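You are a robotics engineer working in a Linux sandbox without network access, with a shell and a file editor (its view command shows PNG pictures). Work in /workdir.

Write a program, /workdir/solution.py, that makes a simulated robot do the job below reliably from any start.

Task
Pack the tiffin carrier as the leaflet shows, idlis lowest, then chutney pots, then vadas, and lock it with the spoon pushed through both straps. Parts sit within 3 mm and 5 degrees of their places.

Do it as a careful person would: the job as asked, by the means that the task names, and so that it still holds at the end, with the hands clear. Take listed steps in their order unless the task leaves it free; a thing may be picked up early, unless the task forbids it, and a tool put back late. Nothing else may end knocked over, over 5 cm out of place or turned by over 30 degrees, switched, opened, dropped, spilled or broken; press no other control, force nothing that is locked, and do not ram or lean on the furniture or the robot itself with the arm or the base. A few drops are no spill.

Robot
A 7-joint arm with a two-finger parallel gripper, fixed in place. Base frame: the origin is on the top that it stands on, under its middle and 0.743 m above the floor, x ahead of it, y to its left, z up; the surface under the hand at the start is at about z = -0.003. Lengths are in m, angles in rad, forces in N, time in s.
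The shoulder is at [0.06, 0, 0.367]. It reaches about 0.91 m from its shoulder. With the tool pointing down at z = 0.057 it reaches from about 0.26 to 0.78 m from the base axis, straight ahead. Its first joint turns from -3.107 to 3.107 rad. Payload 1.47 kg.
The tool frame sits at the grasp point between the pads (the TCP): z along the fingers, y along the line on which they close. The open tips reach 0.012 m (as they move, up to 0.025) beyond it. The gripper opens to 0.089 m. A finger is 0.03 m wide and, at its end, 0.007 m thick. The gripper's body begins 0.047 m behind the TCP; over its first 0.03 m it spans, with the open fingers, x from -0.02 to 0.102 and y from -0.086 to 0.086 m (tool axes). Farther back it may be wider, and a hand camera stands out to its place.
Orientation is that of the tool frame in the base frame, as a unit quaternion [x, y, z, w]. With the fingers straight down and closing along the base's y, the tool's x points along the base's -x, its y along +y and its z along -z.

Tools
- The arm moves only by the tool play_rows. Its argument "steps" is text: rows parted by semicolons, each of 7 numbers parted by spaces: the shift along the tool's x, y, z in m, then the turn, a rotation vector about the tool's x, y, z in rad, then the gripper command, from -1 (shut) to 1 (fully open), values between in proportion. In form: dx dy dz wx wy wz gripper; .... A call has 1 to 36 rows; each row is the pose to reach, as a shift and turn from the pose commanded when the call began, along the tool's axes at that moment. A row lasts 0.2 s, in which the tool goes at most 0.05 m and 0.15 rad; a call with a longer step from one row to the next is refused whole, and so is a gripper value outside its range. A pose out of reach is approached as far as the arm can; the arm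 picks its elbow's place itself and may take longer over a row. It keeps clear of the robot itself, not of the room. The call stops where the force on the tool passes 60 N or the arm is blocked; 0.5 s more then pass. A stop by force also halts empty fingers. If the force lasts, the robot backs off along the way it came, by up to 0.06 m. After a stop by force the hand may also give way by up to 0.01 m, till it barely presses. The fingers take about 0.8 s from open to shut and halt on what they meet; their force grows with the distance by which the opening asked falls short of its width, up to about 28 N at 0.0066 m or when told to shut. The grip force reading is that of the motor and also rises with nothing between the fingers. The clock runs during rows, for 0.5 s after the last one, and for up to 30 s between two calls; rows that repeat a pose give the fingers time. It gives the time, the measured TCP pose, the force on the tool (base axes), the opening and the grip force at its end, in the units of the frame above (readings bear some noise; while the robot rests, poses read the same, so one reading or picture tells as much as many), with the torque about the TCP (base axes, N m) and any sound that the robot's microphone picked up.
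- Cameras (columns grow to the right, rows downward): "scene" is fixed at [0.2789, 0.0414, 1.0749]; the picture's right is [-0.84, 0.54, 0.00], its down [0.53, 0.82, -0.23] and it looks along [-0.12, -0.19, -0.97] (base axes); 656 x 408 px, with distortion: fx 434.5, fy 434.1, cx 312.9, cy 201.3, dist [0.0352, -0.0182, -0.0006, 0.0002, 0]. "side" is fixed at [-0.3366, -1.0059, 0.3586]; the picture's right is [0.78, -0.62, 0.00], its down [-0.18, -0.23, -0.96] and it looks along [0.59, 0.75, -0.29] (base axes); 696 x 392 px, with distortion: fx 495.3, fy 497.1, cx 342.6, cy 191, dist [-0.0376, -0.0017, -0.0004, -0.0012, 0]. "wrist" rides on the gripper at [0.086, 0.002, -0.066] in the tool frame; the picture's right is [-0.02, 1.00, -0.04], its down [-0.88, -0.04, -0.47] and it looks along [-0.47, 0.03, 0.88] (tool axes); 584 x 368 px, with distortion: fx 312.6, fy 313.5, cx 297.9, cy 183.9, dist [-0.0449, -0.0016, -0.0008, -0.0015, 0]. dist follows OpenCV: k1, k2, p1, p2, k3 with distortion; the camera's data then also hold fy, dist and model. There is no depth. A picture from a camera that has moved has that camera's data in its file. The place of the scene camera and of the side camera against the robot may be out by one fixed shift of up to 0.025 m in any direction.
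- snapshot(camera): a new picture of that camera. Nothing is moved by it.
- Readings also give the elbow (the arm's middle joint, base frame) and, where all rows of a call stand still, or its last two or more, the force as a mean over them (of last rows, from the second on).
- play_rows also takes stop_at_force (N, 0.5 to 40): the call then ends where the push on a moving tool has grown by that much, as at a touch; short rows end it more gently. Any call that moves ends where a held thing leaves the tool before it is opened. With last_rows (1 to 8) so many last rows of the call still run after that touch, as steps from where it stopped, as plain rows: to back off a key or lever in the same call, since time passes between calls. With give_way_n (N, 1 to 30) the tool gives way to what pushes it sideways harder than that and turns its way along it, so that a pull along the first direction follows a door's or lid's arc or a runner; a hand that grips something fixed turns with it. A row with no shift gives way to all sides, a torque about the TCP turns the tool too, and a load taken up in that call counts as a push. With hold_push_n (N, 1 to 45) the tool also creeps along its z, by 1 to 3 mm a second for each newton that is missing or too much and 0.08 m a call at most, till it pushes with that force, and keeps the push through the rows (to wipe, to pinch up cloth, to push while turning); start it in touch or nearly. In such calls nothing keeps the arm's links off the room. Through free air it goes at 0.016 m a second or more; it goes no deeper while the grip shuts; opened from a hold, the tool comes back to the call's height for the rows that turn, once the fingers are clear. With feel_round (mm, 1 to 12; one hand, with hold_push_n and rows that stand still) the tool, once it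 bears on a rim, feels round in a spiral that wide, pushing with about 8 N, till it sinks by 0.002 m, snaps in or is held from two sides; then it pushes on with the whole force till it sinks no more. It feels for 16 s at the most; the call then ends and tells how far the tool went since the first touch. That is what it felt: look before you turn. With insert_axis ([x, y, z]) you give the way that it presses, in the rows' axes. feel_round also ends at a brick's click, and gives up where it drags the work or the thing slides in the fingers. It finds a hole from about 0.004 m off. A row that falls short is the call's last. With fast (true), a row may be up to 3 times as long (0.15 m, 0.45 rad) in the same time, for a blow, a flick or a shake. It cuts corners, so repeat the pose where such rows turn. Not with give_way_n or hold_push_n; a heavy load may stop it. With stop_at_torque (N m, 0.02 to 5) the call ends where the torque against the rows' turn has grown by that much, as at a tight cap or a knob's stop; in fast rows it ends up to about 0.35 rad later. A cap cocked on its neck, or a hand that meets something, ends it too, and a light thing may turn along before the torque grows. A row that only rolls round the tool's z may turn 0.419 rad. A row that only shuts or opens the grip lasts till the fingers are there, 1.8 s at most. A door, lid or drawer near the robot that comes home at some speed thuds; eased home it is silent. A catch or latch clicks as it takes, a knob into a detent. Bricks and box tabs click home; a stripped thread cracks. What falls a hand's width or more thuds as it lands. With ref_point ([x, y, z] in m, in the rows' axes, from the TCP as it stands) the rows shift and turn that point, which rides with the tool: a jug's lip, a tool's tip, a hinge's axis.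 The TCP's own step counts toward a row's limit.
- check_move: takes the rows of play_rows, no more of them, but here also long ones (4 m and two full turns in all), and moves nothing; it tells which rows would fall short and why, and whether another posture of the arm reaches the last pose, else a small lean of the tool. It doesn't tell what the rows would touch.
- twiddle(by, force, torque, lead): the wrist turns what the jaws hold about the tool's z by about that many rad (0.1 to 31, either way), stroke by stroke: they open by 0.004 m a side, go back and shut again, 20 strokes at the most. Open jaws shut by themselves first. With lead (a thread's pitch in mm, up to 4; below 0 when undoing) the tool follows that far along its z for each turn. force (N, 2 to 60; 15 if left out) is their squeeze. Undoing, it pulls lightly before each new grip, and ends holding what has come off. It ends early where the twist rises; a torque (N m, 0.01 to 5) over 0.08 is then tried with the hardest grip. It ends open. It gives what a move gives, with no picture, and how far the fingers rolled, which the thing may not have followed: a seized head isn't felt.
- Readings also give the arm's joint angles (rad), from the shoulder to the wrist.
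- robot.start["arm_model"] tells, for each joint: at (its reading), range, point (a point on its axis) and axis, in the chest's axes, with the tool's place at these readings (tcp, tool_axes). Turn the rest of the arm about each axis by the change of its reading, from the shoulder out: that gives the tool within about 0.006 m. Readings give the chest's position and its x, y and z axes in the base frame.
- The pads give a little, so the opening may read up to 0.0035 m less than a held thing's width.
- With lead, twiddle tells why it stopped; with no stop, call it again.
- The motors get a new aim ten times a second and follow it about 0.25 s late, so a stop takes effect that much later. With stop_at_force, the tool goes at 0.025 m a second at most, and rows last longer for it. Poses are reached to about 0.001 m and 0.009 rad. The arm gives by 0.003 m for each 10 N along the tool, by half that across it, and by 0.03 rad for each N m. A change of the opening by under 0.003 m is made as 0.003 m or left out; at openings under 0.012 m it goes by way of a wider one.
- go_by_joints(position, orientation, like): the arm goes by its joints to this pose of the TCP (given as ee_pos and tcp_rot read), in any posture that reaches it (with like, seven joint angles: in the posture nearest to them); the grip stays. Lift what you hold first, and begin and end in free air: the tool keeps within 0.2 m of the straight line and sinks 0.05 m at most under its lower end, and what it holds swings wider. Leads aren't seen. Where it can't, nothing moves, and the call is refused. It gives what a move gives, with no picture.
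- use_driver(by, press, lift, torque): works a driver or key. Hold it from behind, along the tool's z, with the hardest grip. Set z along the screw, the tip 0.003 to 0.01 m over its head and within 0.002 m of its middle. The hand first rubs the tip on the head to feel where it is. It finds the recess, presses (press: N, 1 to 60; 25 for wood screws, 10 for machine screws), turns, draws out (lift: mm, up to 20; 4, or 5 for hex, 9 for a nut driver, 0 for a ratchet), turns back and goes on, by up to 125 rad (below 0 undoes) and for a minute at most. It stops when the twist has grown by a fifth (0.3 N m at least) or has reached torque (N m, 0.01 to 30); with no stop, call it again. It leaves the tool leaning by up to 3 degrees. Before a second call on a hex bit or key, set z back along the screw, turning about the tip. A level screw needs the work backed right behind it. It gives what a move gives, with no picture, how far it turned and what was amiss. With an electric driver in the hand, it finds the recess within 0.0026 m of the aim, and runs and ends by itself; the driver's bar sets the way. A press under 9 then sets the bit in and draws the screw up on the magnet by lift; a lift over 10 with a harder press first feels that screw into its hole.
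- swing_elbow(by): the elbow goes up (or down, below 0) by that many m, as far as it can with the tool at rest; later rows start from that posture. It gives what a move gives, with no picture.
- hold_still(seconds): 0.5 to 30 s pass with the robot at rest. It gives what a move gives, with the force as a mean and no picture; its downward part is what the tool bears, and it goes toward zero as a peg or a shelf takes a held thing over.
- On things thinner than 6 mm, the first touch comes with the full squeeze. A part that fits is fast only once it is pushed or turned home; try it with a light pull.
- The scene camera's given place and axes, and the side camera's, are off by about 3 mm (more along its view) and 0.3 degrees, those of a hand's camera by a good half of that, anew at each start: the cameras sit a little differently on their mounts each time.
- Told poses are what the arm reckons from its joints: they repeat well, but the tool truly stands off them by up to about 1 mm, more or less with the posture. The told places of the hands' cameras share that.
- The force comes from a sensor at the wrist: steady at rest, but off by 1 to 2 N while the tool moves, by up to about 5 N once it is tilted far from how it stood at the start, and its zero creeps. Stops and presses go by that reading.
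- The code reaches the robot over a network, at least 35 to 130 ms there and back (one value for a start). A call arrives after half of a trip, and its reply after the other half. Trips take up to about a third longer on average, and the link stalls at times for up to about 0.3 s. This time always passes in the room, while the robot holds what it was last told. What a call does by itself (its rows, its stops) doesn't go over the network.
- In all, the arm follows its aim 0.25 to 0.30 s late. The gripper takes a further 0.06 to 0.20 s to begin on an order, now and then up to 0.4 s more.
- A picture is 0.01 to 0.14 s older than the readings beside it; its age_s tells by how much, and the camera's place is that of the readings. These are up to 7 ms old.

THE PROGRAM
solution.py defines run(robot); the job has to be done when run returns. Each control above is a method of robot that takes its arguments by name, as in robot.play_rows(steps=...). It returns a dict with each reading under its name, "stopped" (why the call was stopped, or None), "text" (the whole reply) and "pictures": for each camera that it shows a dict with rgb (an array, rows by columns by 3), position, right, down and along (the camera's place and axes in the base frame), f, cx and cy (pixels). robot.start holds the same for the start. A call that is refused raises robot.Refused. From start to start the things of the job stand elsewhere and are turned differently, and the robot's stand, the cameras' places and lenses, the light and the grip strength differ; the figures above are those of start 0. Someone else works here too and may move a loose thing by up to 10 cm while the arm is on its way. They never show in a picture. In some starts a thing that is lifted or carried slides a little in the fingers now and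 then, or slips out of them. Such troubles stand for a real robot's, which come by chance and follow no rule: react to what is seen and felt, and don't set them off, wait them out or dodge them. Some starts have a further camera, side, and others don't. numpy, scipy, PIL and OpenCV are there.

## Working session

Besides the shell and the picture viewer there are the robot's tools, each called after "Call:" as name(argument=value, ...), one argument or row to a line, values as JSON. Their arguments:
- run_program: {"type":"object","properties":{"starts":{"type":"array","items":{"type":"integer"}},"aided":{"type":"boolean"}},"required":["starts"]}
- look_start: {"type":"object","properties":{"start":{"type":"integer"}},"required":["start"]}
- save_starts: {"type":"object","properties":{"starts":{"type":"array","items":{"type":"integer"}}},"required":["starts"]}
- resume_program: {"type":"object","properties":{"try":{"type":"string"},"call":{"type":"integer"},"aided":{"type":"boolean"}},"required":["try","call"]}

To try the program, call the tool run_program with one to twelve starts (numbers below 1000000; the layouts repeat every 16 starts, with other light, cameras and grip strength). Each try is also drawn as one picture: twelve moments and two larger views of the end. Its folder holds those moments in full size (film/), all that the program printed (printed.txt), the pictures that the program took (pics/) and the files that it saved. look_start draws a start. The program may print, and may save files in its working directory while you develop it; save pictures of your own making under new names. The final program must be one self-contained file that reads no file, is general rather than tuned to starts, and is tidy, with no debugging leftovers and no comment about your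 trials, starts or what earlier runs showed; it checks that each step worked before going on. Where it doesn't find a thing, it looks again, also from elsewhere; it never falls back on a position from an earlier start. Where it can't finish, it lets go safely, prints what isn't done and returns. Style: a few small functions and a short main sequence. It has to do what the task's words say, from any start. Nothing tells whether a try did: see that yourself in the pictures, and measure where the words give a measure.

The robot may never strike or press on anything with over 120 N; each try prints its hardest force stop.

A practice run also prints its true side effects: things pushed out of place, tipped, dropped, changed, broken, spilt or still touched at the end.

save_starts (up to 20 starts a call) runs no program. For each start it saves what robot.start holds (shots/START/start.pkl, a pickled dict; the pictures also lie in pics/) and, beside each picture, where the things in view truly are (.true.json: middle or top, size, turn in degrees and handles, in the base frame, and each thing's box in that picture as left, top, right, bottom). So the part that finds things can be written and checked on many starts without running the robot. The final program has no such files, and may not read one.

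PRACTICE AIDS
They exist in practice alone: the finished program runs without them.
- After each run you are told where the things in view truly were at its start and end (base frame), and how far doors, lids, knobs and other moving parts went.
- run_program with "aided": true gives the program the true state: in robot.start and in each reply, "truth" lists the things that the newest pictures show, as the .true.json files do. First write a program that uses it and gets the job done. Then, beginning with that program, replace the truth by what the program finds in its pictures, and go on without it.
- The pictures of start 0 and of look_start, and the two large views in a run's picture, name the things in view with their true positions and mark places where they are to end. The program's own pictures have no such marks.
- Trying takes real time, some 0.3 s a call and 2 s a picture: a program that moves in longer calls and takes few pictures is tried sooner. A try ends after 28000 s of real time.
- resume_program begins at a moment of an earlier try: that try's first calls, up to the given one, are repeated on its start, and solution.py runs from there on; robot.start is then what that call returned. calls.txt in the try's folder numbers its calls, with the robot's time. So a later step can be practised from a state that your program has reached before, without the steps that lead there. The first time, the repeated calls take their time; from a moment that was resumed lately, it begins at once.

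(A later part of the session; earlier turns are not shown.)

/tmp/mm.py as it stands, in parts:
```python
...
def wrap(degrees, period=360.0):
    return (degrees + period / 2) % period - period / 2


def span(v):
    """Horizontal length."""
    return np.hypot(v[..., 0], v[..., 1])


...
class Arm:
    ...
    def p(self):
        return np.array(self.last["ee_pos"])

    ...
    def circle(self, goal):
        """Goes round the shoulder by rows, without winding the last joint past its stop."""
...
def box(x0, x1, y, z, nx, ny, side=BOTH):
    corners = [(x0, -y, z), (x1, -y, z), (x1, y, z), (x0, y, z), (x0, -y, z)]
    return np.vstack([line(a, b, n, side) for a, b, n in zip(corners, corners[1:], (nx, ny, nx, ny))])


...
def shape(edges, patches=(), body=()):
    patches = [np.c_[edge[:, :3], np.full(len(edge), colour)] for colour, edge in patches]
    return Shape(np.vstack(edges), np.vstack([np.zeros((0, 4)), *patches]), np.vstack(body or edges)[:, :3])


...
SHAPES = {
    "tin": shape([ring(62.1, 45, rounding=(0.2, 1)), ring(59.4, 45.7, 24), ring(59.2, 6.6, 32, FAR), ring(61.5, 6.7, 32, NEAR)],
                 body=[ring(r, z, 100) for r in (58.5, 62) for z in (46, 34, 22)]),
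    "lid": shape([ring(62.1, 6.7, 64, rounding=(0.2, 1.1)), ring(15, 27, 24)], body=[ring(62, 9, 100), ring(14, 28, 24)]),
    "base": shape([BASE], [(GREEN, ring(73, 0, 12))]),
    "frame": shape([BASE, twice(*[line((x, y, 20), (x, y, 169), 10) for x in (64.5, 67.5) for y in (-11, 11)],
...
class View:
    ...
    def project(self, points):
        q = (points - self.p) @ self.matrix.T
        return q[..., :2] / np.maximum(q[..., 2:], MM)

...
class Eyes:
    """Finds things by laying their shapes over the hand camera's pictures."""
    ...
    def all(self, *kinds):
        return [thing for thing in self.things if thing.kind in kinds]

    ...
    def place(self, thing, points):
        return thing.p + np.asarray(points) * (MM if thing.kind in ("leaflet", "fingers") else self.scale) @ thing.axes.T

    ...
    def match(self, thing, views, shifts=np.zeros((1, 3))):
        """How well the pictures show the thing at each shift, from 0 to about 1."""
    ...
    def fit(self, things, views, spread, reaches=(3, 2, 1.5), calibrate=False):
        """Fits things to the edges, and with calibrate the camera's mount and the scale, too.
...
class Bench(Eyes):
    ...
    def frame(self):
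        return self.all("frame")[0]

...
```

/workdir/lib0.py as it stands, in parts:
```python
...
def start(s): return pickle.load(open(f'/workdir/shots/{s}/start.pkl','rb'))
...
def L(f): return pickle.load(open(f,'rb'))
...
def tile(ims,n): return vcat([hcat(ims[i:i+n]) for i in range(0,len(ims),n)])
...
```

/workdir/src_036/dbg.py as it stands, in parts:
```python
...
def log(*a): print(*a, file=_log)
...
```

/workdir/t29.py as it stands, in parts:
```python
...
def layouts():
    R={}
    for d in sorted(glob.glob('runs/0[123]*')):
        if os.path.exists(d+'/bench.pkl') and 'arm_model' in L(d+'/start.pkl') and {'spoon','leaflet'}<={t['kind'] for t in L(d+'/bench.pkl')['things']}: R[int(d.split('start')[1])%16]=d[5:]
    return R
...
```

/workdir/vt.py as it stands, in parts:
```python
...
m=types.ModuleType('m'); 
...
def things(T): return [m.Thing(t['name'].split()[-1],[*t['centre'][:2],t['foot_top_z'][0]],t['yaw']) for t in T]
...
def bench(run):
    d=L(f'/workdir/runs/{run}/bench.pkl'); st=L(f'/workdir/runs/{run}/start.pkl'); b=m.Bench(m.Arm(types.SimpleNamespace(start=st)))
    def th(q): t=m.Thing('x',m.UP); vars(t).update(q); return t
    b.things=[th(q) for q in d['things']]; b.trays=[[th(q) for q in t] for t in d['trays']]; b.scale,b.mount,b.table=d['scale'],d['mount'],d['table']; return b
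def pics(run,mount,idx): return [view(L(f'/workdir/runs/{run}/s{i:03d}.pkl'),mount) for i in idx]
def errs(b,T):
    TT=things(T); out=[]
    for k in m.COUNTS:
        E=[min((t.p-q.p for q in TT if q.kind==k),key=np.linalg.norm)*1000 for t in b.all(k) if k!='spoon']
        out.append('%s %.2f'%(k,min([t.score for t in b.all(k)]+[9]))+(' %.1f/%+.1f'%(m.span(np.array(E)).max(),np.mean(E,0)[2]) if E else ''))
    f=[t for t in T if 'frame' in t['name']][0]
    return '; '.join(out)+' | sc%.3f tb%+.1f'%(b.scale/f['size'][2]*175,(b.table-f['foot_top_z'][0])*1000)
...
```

```bash
cd /workdir && cat t29.py; cat rs fin; ls
```

```text
# spoon pick / put costs per layout
from vt import *
load('motion','shapes','vision','bench','task'); m.log=m.true_of=lambda *a:None
def packer(run):
    k=m.Packer(types.SimpleNamespace(start=L(f'/workdir/runs/{run}/start.pkl'))); k.bench=bench(run); k.arm=k.bench.arm; b=k.bench
    for kind,place in list(m.steps())[:-1]:
        t=[t for t in b.all(kind) if t not in b.packed][0]; t.put(b.place(b.frame,place),b.frame.axes); b.packed.append(t)
    return k
def layouts():
    R={}
    for d in sorted(glob.glob('runs/0[123]*')):
        if os.path.exists(d+'/bench.pkl') and 'arm_model' in L(d+'/start.pkl') and {'spoon','leaflet'}<={t['kind'] for t in L(d+'/bench.pkl')['things']}: R[int(d.split('start')[1])%16]=d[5:]
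    return R
if __name__=='__main__':
  for n,run in sorted(layouts().items()):
    k=packer(run); b=k.bench; sp=b.all('spoon')[0]; f=b.frame; sh=k.arm.shoulder; G=list(m.grasps('spoon',b.scale))
    pick=[k.best_turn([sp.p],sp.yaw,g,.014,b.obstacles(sp.p,sp),.003)[0] for g in G]; put=[]
    y0=f.yaw if abs(m.wrap(f.yaw-k.arm.bearing(f.p)))<90 else f.yaw+180
    for yaw in (y0,y0+180):
        f.axes=m.turn(yaw); way=np.array([b.target('spoon',m.LOCKED+x*m.unit(0)) for x in (0,80,m.DRAWN)]); pts=np.vstack([b.obstacles(p,sp) for p in way])
        put.append([k.best_turn(way,yaw,g,.004,pts,.002)[0] for g in G])
    tot=np.array(put)+pick; F=lambda a:' '.join('%d'%min(x,99) for x in a)
    print(n,run[4:],'spoon r%.0f dir%.0f frame r%.0f dir%.0f best %.1f'%(m.span(sp.p-sh)*1000,m.wrap(sp.yaw-k.arm.bearing(sp.p)),m.span(f.p-sh)*1000,m.wrap(y0-k.arm.bearing(f.p)),tot.min()),*(['\n  pick',F(pick),'\n  out ',F(put[0]),'\n  in  ',F(put[1])] if tot.min()>3 else []))
  print([(g.lean,g.turns[0]) for g in G])
#!/usr/bin/env python3
import sys,glob,re
for d in sorted(glob.glob(f'/workdir/runs/{sys.argv[1]}*'),key=lambda s:int(s.split('start')[1])):
    out=[]
    for l in open(d+'/log.txt'):
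        g=re.match(r'RESULT (\w+) seen \[.*?\] (\S+)(?: TRUE \[.*?\] (\S+))?',l)
        if g: out.append(g[1][0]+g[2]+('/'+g[3] if g[3] else ''))
        if l.startswith('TROUBLE'): out.append('!')
        if l.startswith('SLID'): out.append('~')
        if l.startswith('NUDGE'): out.append('>')
    print(d.split('start')[1]+':',' '.join(out))
#!/usr/bin/env python3
# fin RUN: true errors of all parts at the last aided picture
import sys,glob,pickle,numpy as np,re
L=(("idli",33,(45,135,225,315)),("pot",31,(30,150,270)),("vada",31,(30,150,270)))
u=lambda a:np.array([np.cos(np.radians(a)),np.sin(np.radians(a)),0])
for d in sorted(glob.glob(f'/workdir/runs/{sys.argv[1]}*'),key=lambda s:int(s.split('start')[1])):
    T=None
    for f in sorted(glob.glob(d+'/s[0-9]*.pkl'))[::-1]:
        T=pickle.load(open(f,'rb'))['truth']
        if T and any('frame' in q['name'] for q in T): break
    if not T: continue
    F=[q for q in T if 'frame' in q['name']][0]; s=F['size'][2]/175; o=np.array([*F['centre'][:2],F['foot_top_z'][0]]); best=None
    for y in (F['yaw'],F['yaw']+180):
        P=[]
        for i,(k,r,A) in enumerate(L): P+=[('tin',np.array([0,0,4+40*i]))]+[(k,r*u(a+y)+[0,0,10+40*i]) for a in A]
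        P+=[('lid',np.array([0,0,124])),('handle',np.array([0,0,152]))]; R=[]
        for k,p in P:
            c=[(np.linalg.norm(np.array(q['centre'])-[0,0,q['size'][2]/2]-o-p*s)*1000,q['tilt']) for q in T if q['name'].endswith(k)]
            R.append((k[0],*min(c,default=(99,0))))
        if not best or sum(r[1] for r in R)<sum(r[1] for r in best): best=R
    print(d.split('start')[1]+':',*['%s%.1f%s'%(k,e,'t%d'%t if t>1 else '') if e<60 else k+'-' for k,e,t in best])
__pycache__
ba.py
bad
e1.py
ed.py
ex
fcal.py
fd
fe
fin
fm
fr
head.py
lg
lib0.py
mk
mont.py
nd
nu
pics
pm.py
prof.py
rs
runs
sh1
shots
sl
solution.py
sq
sq2
src
src_019
src_027
src_036
st
start0
t1.py
t10.py
t11.py
t12.py
t13.py
t14.py
t15.py
t16.py
t17.py
t18.py
t2.py
t20.py
t21.py
t22.py
t23.py
t24.py
t25.py
t26.py
t27.py
t28.py
t29.py
t3.py
t30.py
t4.py
t5.py
t6.py
t7.py
t8.py
t9.py
tl
v
ve
vt.py
```

```bash
cd /workdir && cat t30.py; cat vt.py; cat lg; timeout 500 python3 t29.py
```

```text
from t29 import *
for run in ('037_start3','037_start37'):
    k=packer(run); b=k.bench; sp=b.all('spoon')[0]; f=b.frame; f.axes=m.turn(m.wrap(f.yaw,180)); l=b.all('leaflet')[0]; print(run,l,f)
    for g in m.grasps('spoon',b.scale):
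      if g.lean in(-15,0):
        o=[]
        for x in (0,80,m.DRAWN):
            p=b.target('spoon',m.LOCKED+x*m.unit(0)); pose=m.grasp_pose(p,g,f.yaw+g.turns[0]); c=m.clearances(pose,m.hand_boxes(.04,.036),b.obstacles(p,sp))
            o.append('strain %.0f gap %.0f box%d'%(k.arm.strain(pose),c.min()*1000,c.argmin()))
        print(g.lean,g.turns,o)
ims=[]
for run,ks in (('037_start3',(0,2)),('037_start37',(0,2))):
    b=bench(run)
    for v in pics(run,b.mount,ks):
        im=v.rgb[...,::-1].astype(np.uint8).copy(); l=b.all('leaflet')[0]
        for p in v.project(b.place(l,m.SHAPES['leaflet'].body[:600])): cv2.circle(im,tuple(p.clip(-1e4,1e4).astype(int).tolist()),1,(0,0,255),-1)
        ims.append(im)
cv2.imwrite('/tmp/a.png',tile(ims,2))
import sys,types,time,os
from lib0 import *
m=types.ModuleType('m'); 
def load(*parts):
    src=''.join(open(f'/workdir/src/{p}.py').read() for p in parts); open('/tmp/mm.py','w').write(src); exec(compile(src,'/tmp/mm.py','exec'),m.__dict__)
    m.Thing.__repr__=lambda s:'%s%s y%.1f t%.1f s%.2f'%(s.kind,np.round(s.p*1000,1),s.yaw,s.tilt,s.score)
load('motion','shapes','vision','bench'); m.log=m.true_of=lambda *a:None
np.set_printoptions(precision=2,suppress=True,linewidth=170)
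def view(c,mount=np.zeros(6)):
    a=types.SimpleNamespace(p=np.array(c['ee']),axes=Rot.from_quat(c['rot']).as_matrix(),gap=c['gap']); v=m.View(c,a,mount); v.c=c; v.arm=a; return v
def things(T): return [m.Thing(t['name'].split()[-1],[*t['centre'][:2],t['foot_top_z'][0]],t['yaw']) for t in T]
def survey(r,idx=None):
    mt=np.load(f'/tmp/ba{r}.npy'); C=[L(f) for f in sorted(glob.glob(f'/workdir/runs/007_start{r}/s[0-9]*.pkl'))]
    T=truth(r); u=[t for t in T if 'frame' in t['name']][0]['size'][2]/175
    return [view(c,mt) for i,c in enumerate(C) if idx is None or i in idx],things(T),u
def draw(v,ths,u,zoom=3,crop=True,pad=8,size=None):
    U=[v.project(list(eyes(u).outline(t,v))[0]) for t in ths]; A=np.vstack(U); H,W=v.clear.shape
    x0,y0=np.clip(A.min(0)-pad,0,[W-20,H-20]).astype(int) if crop else (0,0); x1,y1=np.clip(A.max(0)+pad,20,[W,H]).astype(int) if crop else (W,H)
    if size: zoom=size/max(x1-x0,y1-y0)
    im=cv2.resize(((v.rgb[y0:y1,x0:x1,::-1]/255)**.75*255).astype(np.uint8),None,fx=zoom,fy=zoom,interpolation=cv2.INTER_CUBIC)
    for p,ok in zip(A,v.clear.take(v.cells(*A.T))): cv2.circle(im,tuple((((p-[x0,y0]+.5)*zoom-.5)*16).clip(-1e6,1e6).astype(int).tolist()),18,(0,0,255) if ok else (255,0,0),-1,cv2.LINE_AA,4)
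    return im
def eyes(u):
    if not np.isscalar(u): return u
    e=m.Eyes(None); e.scale=u; return e
def vortho(v,o,a,b,ur,vr,res,grid=.02,gamma=.8):
    c=dict(v.c); A=np.linalg.inv(v.lens)@v.matrix; c.update(position=v.p,right=A[0],down=A[1],along=A[2]); return ortho(c,o,a,b,ur,vr,res,grid,gamma)
def bench(run):
    d=L(f'/workdir/runs/{run}/bench.pkl'); st=L(f'/workdir/runs/{run}/start.pkl'); b=m.Bench(m.Arm(types.SimpleNamespace(start=st)))
    def th(q): t=m.Thing('x',m.UP); vars(t).update(q); return t
    b.things=[th(q) for q in d['things']]; b.trays=[[th(q) for q in t] for t in d['trays']]; b.scale,b.mount,b.table=d['scale'],d['mount'],d['table']; return b
def pics(run,mount,idx): return [view(L(f'/workdir/runs/{run}/s{i:03d}.pkl'),mount) for i in idx]
def errs(b,T):
    TT=things(T); out=[]
    for k in m.COUNTS:
        E=[min((t.p-q.p for q in TT if q.kind==k),key=np.linalg.norm)*1000 for t in b.all(k) if k!='spoon']
        out.append('%s %.2f'%(k,min([t.score for t in b.all(k)]+[9]))+(' %.1f/%+.1f'%(m.span(np.array(E)).max(),np.mean(E,0)[2]) if E else ''))
    f=[t for t in T if 'frame' in t['name']][0]
    return '; '.join(out)+' | sc%.3f tb%+.1f'%(b.scale/f['size'][2]*175,(b.table-f['foot_top_z'][0])*1000)
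import re
def tracks(run):
    "list of (snap index, Thing, step index)"
    out=[]; k=None; step=-1
    for l in open(f'/workdir/runs/{run}/log.txt'):
        if ' snap ' in l: k=int(l.split()[-1][1:])
        if l.startswith('PLAN'): step+=1
        g=re.match(r'(track|LOST) (\w+)\[([^]]*)\] y(\S+)',l)
        if g: out.append((k,m.Thing(g[2],np.array(g[3].split(),float)/1000,float(g[4])),step))
    return out
#!/bin/bash
# lg run from to: the log between call numbers, compact (Q=1 keeps joints, M=1 moments, H=1 holds)
f=$(ls -d /workdir/runs/$1*|head -1)/log.txt
awk -v a=$2 -v b=$3 '{if(match($0,/^   #[0-9]+/)) k=substr($0,5)+0; if(k>=a&&k<=b)print}' $f | grep -v -E "check_move every|squeeze|${H:+XXX} hold t" | sed -E "s/; the commanded pose is now the measured one//; s/${M:+XXX} M \[[^]]*\]//; s/${Q:+XXX} q \[[^]]*\]//; s/ t[0-9]+ / /; s/ r-?0\.[0-4]//; s/ tilt0//; s/ t0\.0//; s/stopped in row ([0-9]+).*as much as was asked.*/TOUCH\1/; s/stop_at=/@/; s/ +/ /g; s/\[ /[/g; s/ \]/]/g" | cut -c1-${W:-170}
0 start0 spoon r389 dir151 frame r284 dir-30 best 22.7 
  pick 33 53 22 22 27 32 38 30 45 43 
  out  5 0 5 0 6 0 6 0 27 1 
  in   72 68 52 51 55 84 70 57 53 75
1 start1 spoon r194 dir44 frame r376 dir38 best 12.1 
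  pick 87 13 51 49 18 80 10 99 12 94 
  out  99 99 99 99 99 99 99 99 99 99 
  in   0 1 0 0 1 0 1 0 1 0
2 start2 spoon r699 dir1 frame r369 dir-30 best 24.3 
  pick 40 99 35 24 97 26 99 38 99 31 
  out  4 18 4 0 10 0 54 0 99 0 
  in   8 24 22 23 25 13 24 3 25 2
3 start3 spoon r316 dir-10 frame r192 dir0 best 55.7 
  pick 38 32 31 23 41 28 35 45 51 67 
  out  17 99 48 39 99 70 99 70 99 40 
  in   99 99 99 99 99 99 99 99 99 99
4 start4 spoon r607 dir-11 frame r382 dir74 best 18.2 
  pick 28 30 25 18 34 20 46 27 99 41 
  out  99 99 99 99 99 99 99 99 99 99 
  in   0 0 0 0 0 0 0 0 0 0
5 start37 spoon r205 dir179 frame r188 dir2 best 84.6 
  pick 0 92 14 27 52 13 99 13 99 13 
  out  84 99 99 90 99 99 99 99 99 99 
  in   99 99 99 99 99 99 99 99 99 99
6 start6 spoon r534 dir173 frame r421 dir57 best 0.1
7 start7 spoon r261 dir25 frame r484 dir42 best 16.6 
  pick 66 26 18 16 26 30 34 59 35 99 
  out  0 73 10 9 62 0 99 0 99 0 
  in   0 0 0 0 0 0 0 0 0 0
8 start8 spoon r402 dir155 frame r323 dir-61 best 0.1
9 start9 spoon r175 dir81 frame r463 dir3 best 49.3 
  pick 49 38 46 45 41 49 37 51 34 49 
  out  10 93 32 21 90 0 99 0 99 0 
  in   0 63 5 17 36 11 99 12 99 12
10 start10 spoon r487 dir164 frame r421 dir-36 best 16.1 
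  pick 23 22 15 21 18 27 18 37 18 34 
  out  1 26 2 0 16 0 60 0 99 0 
  in   0 0 0 0 0 0 0 0 0 0
11 start11 spoon r311 dir-15 frame r252 dir-62 best 22.8 
  pick 33 22 23 18 27 26 35 34 50 60 
  out  0 99 0 22 9 0 99 0 99 1 
  in   4 2 4 4 3 4 1 3 1 4
12 start12 spoon r675 dir14 frame r417 dir-51 best 15.8 
  pick 24 73 21 15 62 17 99 24 99 39 
  out  99 99 99 99 99 99 99 99 99 99 
  in   0 0 0 0 0 0 0 0 0 0
13 start13 spoon r770 dir21 frame r349 dir-81 best 2.7
14 start14 spoon r207 dir49 frame r406 dir40 best 26.1 
  pick 54 26 30 28 25 48 31 63 33 80 
  out  0 2 2 0 2 0 35 0 80 0 
  in   0 0 0 0 0 0 0 0 0 0
15 start15 spoon r522 dir152 frame r395 dir-36 best 17.8 
  pick 28 54 17 18 24 27 24 28 60 37 
  out  1 0 2 0 3 0 28 0 73 0 
  in   0 1 0 0 1 0 1 0 1 0
[(-15, 0), (-15, 180), (0, 0), (0, 180), (12, 0), (12, 180), (22, 0), (22, 180), (33, 0), (33, 180)]
```

```bash
cd /workdir && cat > t31.py <<'E'
from t29 import *
for n,run in sorted(layouts().items()):
    b=bench(run); o=[]
    for t in b.things:
        if t.kind=='leaflet': continue
        P=b.place(t,m.SHAPES[t.kind].body)*1000
        d=np.maximum(abs(P[:,0])-147,abs(P[:,1]-38)-180).min()
        if d<20: o.append('%s%s d%.0f'%(t.kind,np.round(t.p[:2]*1000),d))
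    print(n,run,o)
b=bench('037_start37'); print(b.things); print([(np.round(r.p*1000),r.yaw) for t in b.trays for r in t])
E
python3 t31.py; grep -n "PLAN tin" runs/037_start37/log.txt; grep -B1 "PLAN tin" runs/037_start37/log.txt | grep STATE
```

```text
0 019_start0 ['tin[211. -37.] d-2']
1 019_start1 []
2 019_start2 ['tin[229.  55.] d16']
3 037_start3 ['tin[203. 276.] d10', 'spoon[ 124. -310.] d-34']
4 019_start4 ['tin[222.   3.] d13', 'lid[203. 136.] d-6']
5 037_start37 ['tin[184. 216.] d-25']
6 033_start6 ['tin[ 195. -129.] d-12', 'lid[208.  13.] d1']
7 037_start7 ['spoon[ 285. -133.] d-30']
8 028_start8 ['lid[215. 179.] d10']
9 037_start9 []
10 029_start10 ['tin[220. -27.] d14', 'tin[196. 110.] d-10']
11 037_start11 ['spoon[ 152. -297.] d-7']
12 027_start12 ['tin[221. -55.] d14']
13 037_start13 ['tin[214. -99.] d6', 'lid[ 121. -210.] d7']
14 037_start14 []
15 027_start15 ['tin[217.  48.] d13', 'lid[217. -88.] d12']
[pot[ 373.  -161.     0.4] y-0.0 t0.0 s0.84, pot[ 340.7 -228.2    0.4] y-0.0 t0.0 s0.82, pot[ 339.5 -313.3    0.4] y-0.0 t0.0 s0.79, vada[ 412.  -250.7    0.4] y-0.0 t0.0 s0.74, vada[ 275.4 -326.2    0.4] y-0.0 t0.0 s0.64, vada[ 256.9 -244.3    0.4] y-0.0 t0.0 s0.64, tin[316.  373.5   0.4] y0.0 t0.0 s0.42, tin[158.6 361.3   0.4] y-0.0 t0.0 s0.42, tin[184.  215.8   0.4] y-0.0 t0.0 s0.39, frame[247.6  12.9  -3.6] y6.4 t0.0 s0.44, leaflet[447.6  42.9  -3.6] y3.0 t0.0 s0.72, spoon[ 118.4 -196.1    4.1] y105.8 t0.0 s0.49, lid[328.  222.5   0.4] y0.0 t0.0 s0.47, handle[ 200.  -269.2    0.4] y104.7 t0.0 s0.56, idli[390.8  18.6  -3.6] y-0.0 t0.0 s0.86, idli[ 301.7 -170.3    0.4] y-0.0 t0.0 s0.85, idli[ 416.4 -323.1    0.4] y-0.0 t0.0 s0.78, idli[ 243.7 -175.9    0.4] y0.0 t0.0 s0.77]
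[(array([ 445., -224.,   -3.]), np.float64(14.999999999999998)), (array([290., -95.,  -3.]), np.float64(105.00000000000001)), (array([ 136., -307.,   -3.]), np.float64(-165.00000000000003)), (array([ 364., -372.,   -3.]), np.float64(-75.00000000000003)), (array([398., 332.,  -3.]), np.float64(5.0)), (array([209., 440.,  -3.]), np.float64(95.0)), (array([ 88., 305.,  -3.]), np.float64(-175.00000000000003)), (array([235., 136.,  -3.]), np.float64(-85.00000000000001))]
60:PLAN tin[316.  373.5   0.4] y0.0 t0.0 s0.42 c1.7 [  0.0034   0.0641   0.0241 -15.       0.0032] [230.      0.014 170.      0.   ]
890:PLAN tin[158.6 361.3   0.4] y-0.0 t0.0 s0.42 c0.4 [-0.      0.0641  0.0241  0.      0.0032] [240.      0.014 210.      0.   ]
1151:PLAN tin[184.  215.8   0.4] y-0.0 t0.0 s0.39 c0.3 [-0.      0.0641  0.0241  0.      0.0032] [260.      0.014 230.      0.   ]
STATE 38
STATE 562
STATE 749
```

```bash
cd /workdir && M=1 W=200 ./lg 037_start37 749 775; cat > t32.py <<'E'
from vt import *
run='037_start37'; b=bench(run); ims=[]
for v in pics(run,b.mount,(6,7,8)):
    im=v.rgb[...,::-1].astype(np.uint8).copy()
    for z,c in ((45,(0,0,255)),(100,(255,0,0))):
      for p in v.project((m.box(-147,147,180,z,40,40)[:,:3]+[0,38,0])*.001): cv2.circle(im,tuple(p.clip(-1e4,1e4).astype(int).tolist()),1,c,-1)
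    ims.append(im)
s=L(f'runs/{run}/start.pkl')['pictures']; print(s.keys())
ims.append(cv2.resize(np.array(s.get('side',s['scene'])['rgb'],np.uint8)[...,::-1],ims[0].shape[1::-1]))
cv2.imwrite('/tmp/a.png',tile(ims,2))
E
python3 t32.py
```

```text
 #749 snap s070
track frame[260.9 16.8 -3.8] y8.5 s0.42 by [-0.3 0.3 0.1] ERR [-0.1 -0.2 -0.8] dyaw-0.5 was0.37 +9
track frame[260.9 16.8 -3.9] y8.5 s0.35 by [-0.1 -0. -0.1] ERR [-0.1 -0.2 -0.9] dyaw-0.5 was0.34 +0
track tin[259.9 16.8 43.8] y-21.1 s0.46 by [0. -0. 0.1] ERR [-0.1 -0.2 -0.2] was0.45 +0
track pot[285. 36.5 49.5] y48.5 s0.77 by [-0.1 -0. 0.] ERR [-0. -0.5 -0.5] was0.77 +0
AGAIN pot seen [-1.3 -0.9 0.] 1.6 TRUE [-1.7 -0.8 -0.4] 2.0
track pot[230. 29.1 49.5] y18.8 s0.74 by [-0.2 -0.1 0.] ERR [-0. 0.1 -0.5] was0.74 +0
AGAIN pot seen [0.4 0.2 0.] 0.4 TRUE [-0.1 0.1 -0.4] 0.5
track pot[265.4 -15. 49.5] y-41.4 s0.77 by [-0.2 0.5 0.] ERR [-0.6 -0. -0.5] was0.74 +0
RESULT pot seen [0.1 0.9 0.] 0.9 TRUE [-0.2 0.7 -0.4] 0.9
STATE 749
PLAN tin[184. 215.8 0.4] y-0.0 s0.39 c0.3 [-0. 0.0641 0.0241 0. 0.0032] [260. 0.014 230. 0.]
 #750 play 1 [293.2 -32.8 268.1] y-57.3 l17.9 F [0.6, 0.63, 0.05] M [-0.1, 0.09, 0.05] g17.6/0.0 
 #751 play 4 [337. -39.3 330.4] y-57.4 l18.1 F [0.3, 0.3, 0.0] M [-0.04, 0.05, 0.03] g17.6/0.1 
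 #752 go_b [249. 207.3 329.9] y-99.8 l0.1 F [0.3, 0.7, 0.4] M [-0.1, 0.04, 0.0] g17.6/0.0 
 #754 play 4 [246.9 203.4 250.] y-100.0 l-0.2 F [0.2, 0.4, 0.5] M [-0.06, 0.03, 0.0] g17.6/0.1 
 #755 play 5 [247.2 205.7 148.4] y-99.9 l-0.2 F [0.4, 0.7, 0.4] M [-0.11, 0.05, -0.01] g17.6/0.1 
 #756 hold [247.1 205.8 149.4] y-99.9 l0.0 F [0.37, 0.66, 0.49] M [-0.11, 0.05, -0.01] g17.6/0.1 
 #757 snap s071
track tin[184.4 215.6 0.6] y-0.0 s0.35 by [0.3 -0.2 0.1] ERR [0.4 -0.4 0.6] was0.31 +0
 #758 play 1 [247.9 204.8 149.3] y-99.9 l0.0 F [0.4, 0.7, 0.6] M [-0.1, 0.05, 0.0] g17.6/0.2 
 #759 play 15 @3 [246.7 203.9 79.2] y-99.9 l0.0 F [0.3, 0.7, 0.7] M [-0.1, 0.04, 0.0] g17.6/0.1 
 #760 hold [246.8 203.9 79.4] y-99.9 l0.0 F [0.32, 0.63, 0.69] M [-0.08, 0.05, 0.0] g17.6/0.1 
 #761 snap s072
track tin[184.6 215.8 0.7] y-0.0 s0.31 by [0.2 0.2 0.1] ERR [0.6 -0.2 0.7] was0.30 +0
 #762 play 1 [247.7 204.6 79.3] y-99.9 l0.0 F [0.4, 0.6, 0.7] M [-0.09, 0.05, -0.01] g17.6/0.0 
 #763 play 11 @3 [247.1 204.7 49.1] y-99.9 l0.0 F [0.3, 0.5, 0.6] M [-0.07, 0.04, 0.0] g17.6/0.0 
 #764 play 1 [247.2 204.7 49.1] y-99.9 l0.0 F [0.35, 0.41, 0.77] M [-0.1, -0.01, 0.02] g5.3/27.2 
 #765 hold [247.1 204.7 49.1] y-99.9 l0.0 F [0.29, 0.56, 0.77] M [-0.15, 0.02, 0.01] g5.3/27.1 
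 #766 snap s073
track tin[185.1 214.9 0.7] y-0.0 s0.24 by [0.9 -1. -0.] ERR [0.1 -0.1 0.7] was0.14 +0
 #767 play 5 [246.8 203.5 100.3] y-99.8 l0.4 r1.4 F [-1.3, -0.7, -8.4] M [0.08, -0.78, 0.09] g10.3/28.5 
 #768 play 6 [251.3 205.1 249.2] y-100.0 l-0.0 r-1.2 F [0.4, 0.6, -0.9] M [-0.1, -0.04, -0.01] g5.3/27.7 
 #769 play 4 [251.8 205.1 330.1] y-99.9 l-0.0 F [0.3, 1.0, -1.0] M [-0.16, -0.05, -0.01] g5.3/26.9 
 #770 go_b [339.2 -18.7 330.] y-121.5 l0.1 F [0.4, 0.5, -0.9] M [-0.13, -0.01, 0.0] g5.3/27.1 
 #772 play 3 [315.5 -15.8 261.4] y-121.5 l0.1 F [0.3, 0.7, -0.8] M [-0.14, -0.03, 0.0] g5.3/26.5 
 #773 hold [315.6 -15.8 261.7] y-121.5 l0.1 F [0.39, 0.63, -0.8] M [-0.12, -0.02, 0.0] g5.3/26.9 
 #774 snap s074
track tin[262. 17.6 206.7] y-21.6 t1.5 s0.14 by [0.3 1. -6.7] ERR [0. -0.4 7.7] tilt7 was0.05 +0
SLID
shows 0.24 ERR [-0.1 -0.2 -0.9] dyaw-0.5
 #775 play 3 [315.4 -16.1 249.4] y-121.4 l-1.4 F [0.3, 0.7, -0.8] M [-0.15, -0.02, 0.0] g5.3/27.4 
dict_keys(['scene', 'wrist', 'side'])
```

View /tmp/a.png

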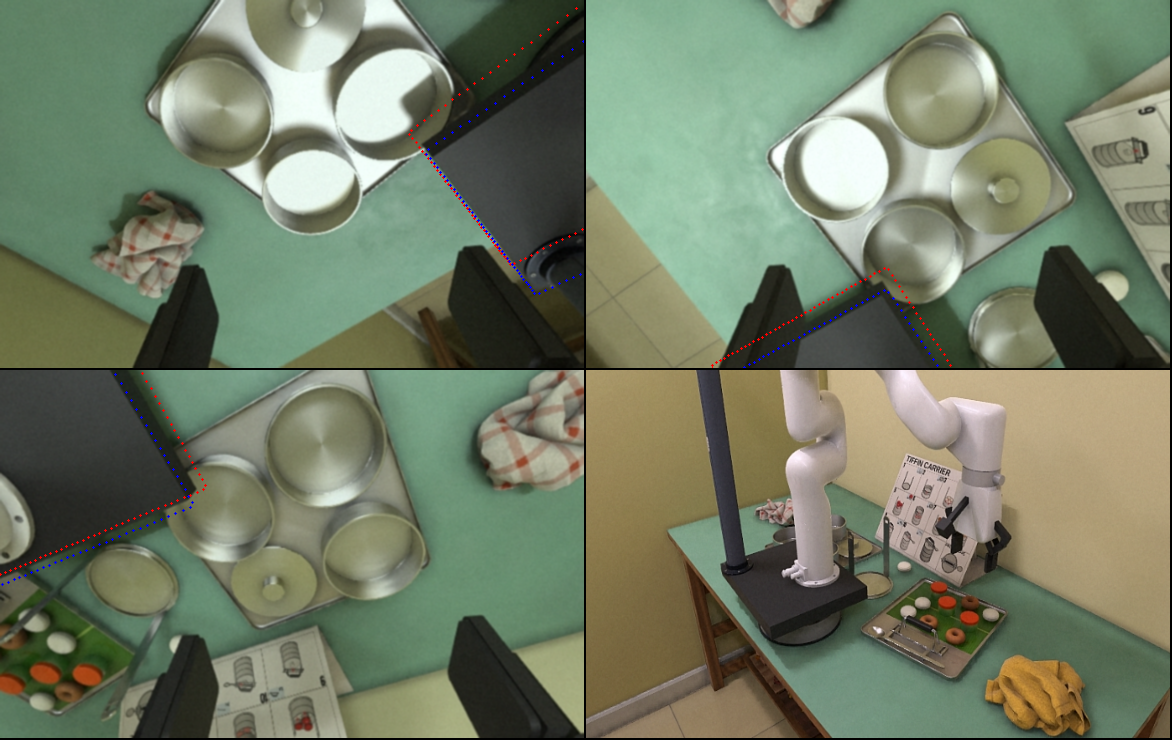

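```bash
cd /workdir && grep -E "^scale" runs/037*/log.txt | cut -c1-200; grep -E "^(track|LOST) frame" runs/037_start13/log.txt | grep "+0$" | awk 'NR%2==1' | sed -E 's/ +/ /g; s/ t0.0//; s/ tilt0//' | cut -c1-130; cat t10.py
```

```text
runs/037_start11/log.txt:scale 1.006589994875048 [1.0057142857142858] table -0.003003280252603691 mount [-2.9543  0.9049  0.1912 -1.3086 -1.4613  0.0823] [[np.float64(0.5), np.float64(0.4), np.float64
runs/037_start13/log.txt:scale 0.9798741592299751 [0.9771428571428573] table -0.010330475220454653 mount [ 1.4479 -0.6787  2.7401  2.1296  1.1767  0.1081] [[np.float64(0.41), np.float64(0.48), np.floa
runs/037_start14/log.txt:scale 0.9539504117717184 [0.9542857142857144] table -0.008156972273122003 mount [-1.9173  0.4307  4.5636 -1.1133 -1.5763  1.6396] [[np.float64(0.45), np.float64(0.46), np.floa
runs/037_start3/log.txt:scale 1.0833030576757239 [1.08] table -0.005736706799477595 mount [-0.7025 -0.2275  2.3698 -1.1848  1.6111  2.6276] [[np.float64(0.46), np.float64(0.39), np.float64(0.37), np.f
runs/037_start37/log.txt:scale 1.0675300265118783 [1.0685714285714287] table -0.0035595312911102257 mount [-0.801  -0.5954  2.3708  0.2332  0.3568 -2.4872] [[np.float64(0.57), np.float64(0.51), np.flo
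runs/037_start7/log.txt:scale 0.9669252336038336 [0.9657142857142859] table -0.004555351175425727 mount [-0.8726  0.8967  2.5543 -2.1073 -0.7728  0.2346] [[np.float64(0.46), np.float64(0.41), np.float
runs/037_start9/log.txt:scale 0.9261831590268635 [0.9257142857142858] table -0.0006272862975317305 mount [-1.62    1.2431  0.3712  0.9906  0.0158  0.014 ] [[np.float64(0.49), np.float64(0.41), np.floa
track frame[408.1 -23.8 -10.4] y-85.0 s0.42 by [-0. 0. -0.1] ERR [ 0.1 -0.8 -2.4] dyaw-0.0 was0.41 +0
track frame[408.1 -23.7 -10.8] y-85.1 s0.41 by [-0. -0. -0.1] ERR [ 0.1 -0.7 -2.8] dyaw-0.1 was0.40 +0
track frame[408.2 -23.5 -11.1] y-85.1 s0.42 by [ 0. 0. -0.1] ERR [ 0.2 -0.5 -3.1] dyaw-0.1 was0.42 +0
track frame[408.2 -23.7 -11.2] y-85.0 s0.43 by [ 0. 0. -0.] ERR [ 0.2 -0.7 -3.2] dyaw0.0 was0.43 +0
track frame[407.9 -23.7 -11.3] y-85.0 s0.42 by [-0. -0. -0.] ERR [-0.1 -0.7 -3.3] dyaw-0.0 was0.42 +0
track frame[408. -23.5 -11.4] y-85.0 s0.40 by [-0. -0. -0.1] ERR [ 0. -0.5 -3.4] dyaw-0.0 was0.39 +0
track frame[408. -23.6 -11.6] y-85.0 s0.39 by [-0. 0. -0.1] ERR [-0. -0.6 -3.6] dyaw-0.0 was0.39 +0
track frame[408. -23.6 -11.7] y-85.0 s0.38 by [-0. 0. -0.] ERR [-0. -0.6 -3.7] dyaw-0.0 was0.37 +0
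track frame[408.2 -23.6 -11.7] y-85.0 s0.37 by [-0. 0. -0.] ERR [ 0.2 -0.6 -3.7] dyaw-0.0 was0.37 +0
track frame[407.9 -25.9 -11.8] y-82.7 s0.35 by [-0. -0. -0.] ERR [-0.1 -0.9 -3.8] dyaw0.3 was0.36 +0
track frame[408.1 -25.7 -11.8] y-82.6 s0.41 by [-0. -0.1 -0. ] ERR [ 0.1 -0.7 -3.8] dyaw0.4 was0.41 +0
track frame[408.1 -25.9 -11.8] y-82.7 s0.42 by [ 0.1 -0.2 -0. ] ERR [ 0.1 -0.9 -3.8] dyaw0.3 was0.41 +0
track frame[408.3 -25.8 -11.8] y-82.6 s0.40 by [-0. 0. -0.] ERR [ 0.3 -0.8 -3.8] dyaw0.4 was0.41 +0
track frame[408.2 -25.7 -11.8] y-82.6 s0.39 by [ 0. 0. -0.] ERR [ 0.2 -0.7 -3.8] dyaw0.4 was0.39 +0
track frame[407.9 -25.9 -11.7] y-82.6 s0.33 by [ 0. -0.1 0. ] ERR [-0.1 -0.9 -3.7] dyaw0.4 was0.32 +0
track frame[408.2 -25.9 -11.7] y-82.7 s0.35 by [ 0. -0. -0.] ERR [ 0.2 -0.9 -3.7] dyaw0.3 was0.35 +0
track frame[408.2 -25.9 -11.6] y-82.7 s0.33 by [-0.1 -0.1 -0. ] ERR [ 0.2 -0.9 -3.6] dyaw0.3 was0.33 +0
track frame[408.2 -25.8 -11.5] y-82.7 s0.32 by [ 0. 0. -0.] ERR [ 0.2 -0.8 -3.5] dyaw0.3 was0.32 +0
track frame[408.4 -26.3 -11.3] y-82.7 s0.39 by [-0.2 0. 0. ] ERR [ 0.4 -1.3 -3.3] dyaw0.3 was0.39 +0
track frame[408.5 -26.3 -11.1] y-82.7 s0.40 by [-0. 0. 0.] ERR [ 0.5 -1.3 -3.1] dyaw0.3 was0.40 +0
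track frame[408.8 -26.1 -11. ] y-82.1 s0.20 by [-0.2 0. -0. ] ERR [ 0.8 -1.1 -3. ] dyaw0.9 was0.21 +0
LOST frame[409.3 -27.1 -10.9] y-82.5 s0.15 by [-0.1 0.2 -0. ] ERR [ 1.3 -2.1 -2.9] dyaw0.5 was0.14 +0
LOST frame[409.2 -27.4 -10.8] y-82.8 s0.17 by [-0.2 0. -0. ] ERR [ 1.2 -2.4 -2.8] dyaw0.2 was0.14 +0
LOST frame[409.2 -25.5 -10.7] y-81.7 s0.19 by [-0.4 1.9 0. ] ERR [ 1.2 -0.5 -2.7] dyaw1.3 was0.15 +0
LOST frame[411. -27. -10.7] y-81.0 s0.15 by [ 0.3 0.1 -0. ] ERR [ 3. -2. -2.7] dyaw2.0 was0.15 +0
LOST frame[411. -26.9 -10.6] y-81.0 s0.19 by [ 0.2 0. -0. ] ERR [ 3. -1.9 -2.6] dyaw2.0 was0.17 +0
LOST frame[411.1 -27.1 -10.6] y-81.1 s0.17 by [ 0.1 0.1 -0. ] ERR [ 3.1 -2.1 -2.6] dyaw1.9 was0.17 +0
track frame[411.6 -25.9 -10.6] y-80.3 s0.21 by [-0.2 0.1 -0. ] ERR [ 3.6 -0.9 -2.6] dyaw2.7 was0.20 +0
LOST frame[412. -25.7 -10.6] y-79.8 s0.19 by [ 0.2 0. -0.1] ERR [ 4. -0.7 -2.6] dyaw3.2 was0.17 +0
from vt import *
def replay(run):
    st=L(f'/workdir/runs/{run}/start.pkl'); b=m.Bench(m.Arm(types.SimpleNamespace(start=st))); b.arm.grip=lambda o:None
    k=[0]
    def lr(p): k[0]+=3; return pics(run,b.mount,range(k[0]-3,k[0]))
    b.look_round=lr; b.survey()
    pickle.dump(dict(things=[vars(t) for t in b.things], trays=[[vars(r) for r in t] for t in b.trays], scale=b.scale, mount=b.mount, table=b.table), open(f'/workdir/runs/{run}/bench.pkl', 'wb'))
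    return b
if __name__=='__main__':
  for run in sys.argv[1:]:
    b=replay(run); l=b.all('leaflet')[0]; print(run,errs(b,truth(int(run.split('start')[1]))),b.mount*1000,(b.frame.p-l.p)@l.axes*1000)
```

```bash
cd /workdir && cat > t33.py <<'E'
# effect of a touch calibration on later frame fits
from vt import *
import copy
def frames(run):
    k=None; out=[]
    for l in open(f'runs/{run}/log.txt'):
        if ' snap ' in l: k=int(l.split()[-1][1:])
        if re.match(r'(track|LOST) frame.*\+0$',l): out.append(k)
    return out
def ev(b,run,ks):
    E=[]
    for v in pics(run,b.mount,ks):
        T=things(v.c['truth']); f=[t for t in T if t.kind=='frame']
        if not f: continue
        f=f[0]; e=m.Eyes(None); e.scale=b.scale; e.things=[t for t in T if t.kind in m.SHAPES]; p=f.p.copy(); y=f.yaw; dz=b.table-p[2]
        for t in T: t.p=t.p+dz*m.UP
        e.fit([f],[v],(3,0,0,2)); r=[*(f.p-p)[:2]*1000,m.wrap(f.yaw-y),f.score]
        top=max([t for t in T if t.kind in('tin','lid') and m.span(t.p-p)<.01],key=lambda t:t.p[2],default=None)
        if top: q=top.p.copy(); e.fit([top],[v],(3,0,0,0)); E.append(r+[*(top.p-q)[:2]*1000])
    E=np.array(E); return 'mean %s sd %s max %.1f'%(E.mean(0),E.std(0),m.span(E[:,:2]-E[:,4:]).max())
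for run in sys.argv[1:]:
    b=bench(run); ks=frames(run)[::3]; T=L(f'runs/{run}/start.pkl')['truth']
    print(run,b.mount*1000,'\n ',ev(b,run,ks))
    dz=[t for t in things(T) if t.kind=='frame'][0].p[2]-b.table
    b.table+=dz; b.mount[2]-=dz
    for t in b.things: t.p=t.p+dz*m.UP
    V=pics(run,b.mount,range(9)); b.fit(b.all(*m.ROUND,'frame'),V,(5,0,0,2),calibrate=True)
    print(' dz%.1f'%(dz*1000),b.mount*1000,errs(b,T)[-16:],'\n ',ev(b,run,ks))
E
python3 t33.py 037_start13 037_start11 037_start3 037_start37 037_start7 037_start14
```

```text
037_start13 [ 1.45 -0.68  2.74  2.13  1.18  0.11] 
  mean [ 0.31 -0.94  0.28  0.32  0.4  -1.6 ] sd [0.37 0.37 0.36 0.11 0.22 0.66] max 2.4
 dz2.3 [ 1.79 -0.49  0.41  2.37  0.74  0.83] | sc1.001 tb+0.0 
  mean [-0.13 -0.58  0.2   0.31  0.1  -1.81] sd [0.51 0.89 0.33 0.11 0.44 0.62] max 2.9
037_start11 [-2.95  0.9   0.19 -1.31 -1.46  0.08] 
  mean [-0.27 -0.26 -0.43  0.36 -0.2   0.05] sd [0.15 0.11 0.08 0.06 0.33 0.56] max 1.2
 dz0.0 [-3.04  0.88  0.19 -1.29 -1.28 -0.03] | sc1.000 tb+0.0 
  mean [-0.3  -0.17 -0.44  0.36 -0.21  0.05] sd [0.13 0.1  0.06 0.07 0.35 0.57] max 1.1
037_start3 [-0.7  -0.23  2.37 -1.18  1.61  2.63] 
  mean [ 0.16 -0.44 -0.08  0.27 -0.31 -1.04] sd [0.29 0.22 0.32 0.06 0.43 0.26] max 1.3
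 dz0.7 [-1.03 -0.36  1.63 -1.59  2.74  2.7 ] | sc1.001 tb+0.0 
  mean [ 0.09 -0.48 -0.12  0.28 -0.34 -1.14] sd [0.3  0.42 0.39 0.05 0.45 0.38] max 1.5
037_start37 [-0.8  -0.6   2.37  0.23  0.36 -2.49] 
  mean [ 0.2   0.01  0.06  0.24  0.26 -0.54] sd [0.18 0.4  0.38 0.06 0.93 0.55] max 2.5
 dz0.6 [-0.93 -0.75  1.81 -0.16  0.9  -2.41] | sc0.998 tb+0.0 
  mean [ 0.18 -0.09  0.06  0.25  0.26 -0.65] sd [0.21 0.39 0.36 0.06 0.93 0.53] max 2.1
037_start7 [-0.87  0.9   2.55 -2.11 -0.77  0.23] 
  mean [-0.2  -0.57  0.22  0.33 -0.06 -0.49] sd [0.14 0.1  0.03 0.05 0.33 0.27] max 0.7
 dz-0.4 [-0.82  0.81  3.   -2.36 -0.92  0.19] | sc1.000 tb+0.0 
  mean [-0.05 -0.65  0.22  0.33  0.05 -0.57] sd [0.13 0.11 0.03 0.05 0.33 0.27] max 0.6
037_start14 [-1.92  0.43  4.56 -1.11 -1.58  1.64] 
  mean [ 0.18  0.23 -0.04  0.34 -0.12  0.36] sd [0.29 0.36 0.29 0.05 0.28 0.4 ] max 1.3
 dz0.2 [-1.96  0.45  4.41 -1.15 -1.28  1.66] | sc1.000 tb+0.0 
  mean [ 0.14  0.15 -0.03  0.34 -0.12  0.31] sd [0.29 0.34 0.28 0.05 0.27 0.39] max 1.2
```

```bash
cd /workdir && sed -i 's/^    V=pics.*$//' t33.py && python3 t33.py 037_start13 037_start3; cat > t34.py <<'E'
from vt import *
run='037_start13'; b=bench(run); b.mount[2]-=.0023
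import t33
E
grep -E "^(track|LOST) (tin|lid)" runs/037_start13/log.txt | sed -E 's/ +/ /g; s/ t0.0//; s/ tilt0//; s/ y\S+//; s/by \[[^]]*\]//; s/was.*//' | awk 'NR%2==1' | paste - - | cut -c1-170
```

```text
037_start13 [ 1.45 -0.68  2.74  2.13  1.18  0.11] 
  mean [ 0.31 -0.94  0.28  0.32  0.4  -1.6 ] sd [0.37 0.37 0.36 0.11 0.22 0.66] max 2.4
 dz2.3 [ 1.45 -0.68  0.41  2.13  1.18  0.11] | sc1.003 tb+0.0 
  mean [-0.31 -0.26  0.28  0.29 -0.09 -1.91] sd [0.67 0.91 0.34 0.11 0.42 0.52] max 3.0
037_start3 [-0.7  -0.23  2.37 -1.18  1.61  2.63] 
  mean [ 0.16 -0.44 -0.08  0.27 -0.31 -1.04] sd [0.29 0.22 0.32 0.06 0.43 0.26] max 1.3
 dz0.7 [-0.7  -0.23  1.63 -1.18  1.61  2.63] | sc1.003 tb+0.0 
  mean [ 0.22 -0.43 -0.13  0.27 -0.26 -1.12] sd [0.29 0.38 0.41 0.06 0.43 0.43] max 1.6
track tin[ 228.2 -293.4 -6.2] s0.38  ERR [ 0.2 -0.4 -2.2] 	track tin[ 226.6 -295.6 -6.1] s0.33  ERR [ 0.6 0.4 -2.1] 
track tin[408.2 -25.2 -6.5] s0.36  ERR [ 0.2 -1.2 -2.5] 	track tin[408.3 -25.2 -6.8] s0.34  ERR [ 0.3 -1.2 -2.8] 
track tin[408.2 -25.1 -7.1] s0.35  ERR [ 0.2 -1.1 -3.1] 	track tin[408.2 -25.3 -7. ] s0.35  ERR [ 0.2 -1.3 -3. ] 
track tin[408.1 -25.4 -7. ] s0.32  ERR [ 0.1 -1.4 -3. ] 	track tin[408.1 -25.2 -6.9] s0.36  ERR [ 0.1 -1.2 -2.9] 
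track tin[408.2 -25.3 -6.8] s0.35  ERR [ 0.2 -1.3 -2.8] 	track tin[408.3 -25.4 -6.8] s0.37  ERR [ 0.3 -1.4 -2.8] 
track tin[408.4 -25.4 -6.7] s0.35  ERR [ 0.4 -1.4 -2.7] 	track tin[408.4 -27.7 -6.6] s0.33  ERR [ 0.4 -1.7 -2.6] 
track tin[ 328. -202.4 -6.2] s0.33  ERR [-0. -0.4 -2.2] 	track tin[407.3 -26.4 189.9] t0.2 s0.37  ERR [ 0.3 -1.4 -1.1] 
track tin[408.3 -28. 31.4] s0.35  ERR [ 0.3 -1. -3.6] 	track tin[408.1 -26.4 31.3] s0.35  ERR [ 0.1 -0.4 -3.7] 
track tin[408.8 -26.8 31.5] s0.33  ERR [ 0.8 -0.8 -3.5] 	track tin[408.9 -26.7 31.7] s0.32  ERR [ 0.9 -0.7 -3.3] 
track tin[408.9 -26.6 31.9] s0.34  ERR [ 0.9 -0.6 -3.1] 	track tin[215.8 -97.2 -6.2] s0.31  ERR [ 1.8 -0.2 -2.2] 
track tin[408.1 -25.3 189.3] t0.9 s0.26  ERR [ 1.1 0.7 -3.7] 	track tin[407.7 -27.1 70.5] s0.37  ERR [-0.3 -0.1 -3.5] 
track tin[407.7 -26.3 70.6] s0.36  ERR [-0.3 -0.3 -3.4] 	track tin[408.2 -26.6 70.8] s0.35  ERR [ 0.2 -0.6 -3.2] 
track tin[408.7 -26.4 71. ] s0.36  ERR [ 0.7 -0.4 -3. ] 	track tin[408.5 -26.5 71.3] s0.33  ERR [ 0.5 -0.5 -2.7] 
track lid[ 121.6 -206.5 -6.5] s0.23  ERR [-1.4 -0.5 -2.5] 	LOST tin[408.7 -26.9 71.4] s0.00  ERR [-1.3 0.1 -2.6] 
LOST tin[409.8 -28. 71.4] s0.10  ERR [-0.2 -1. -2.6] 	LOST tin[409.5 -28. 71.5] s0.11  ERR [-0.5 -1. -2.5] 
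LOST tin[410.8 -27.1 71.6] s0.11  ERR [ 0.8 -0.1 -2.4] 	LOST tin[410.1 -26.2 71.7] s0.20  ERR [ 0.1 -0.2 -2.3] 
LOST tin[410.3 -28.3 71.7] s0.13  ERR [ 0.3 -2.3 -2.3] 	LOST tin[410. -28.4 71.9] s0.11  ERR [-0. -2.4 -2.1] 
LOST tin[410.5 -29. 72. ] s0.16  ERR [ 0.5 -3. -2. ] 	LOST tin[410.6 -28.5 72. ] s0.20  ERR [ 0.6 -2.5 -2. ] 
LOST tin[411.2 -29.2 72.1] s0.18  ERR [ 1.2 -3.2 -1.9] 	LOST tin[411.1 -29. 72.1] s0.21  ERR [ 1.1 -3. -1.9] 
LOST tin[411.2 -29. 72.2] s0.21  ERR [ 1.2 -3. -1.8] 	LOST tin[409.5 -27.6 72.2] s0.15  ERR [-0.5 -1.6 -1.8] 
LOST tin[409.8 -27.1 72.3] s0.18  ERR [-0.2 -1.1 -1.7] 	
```

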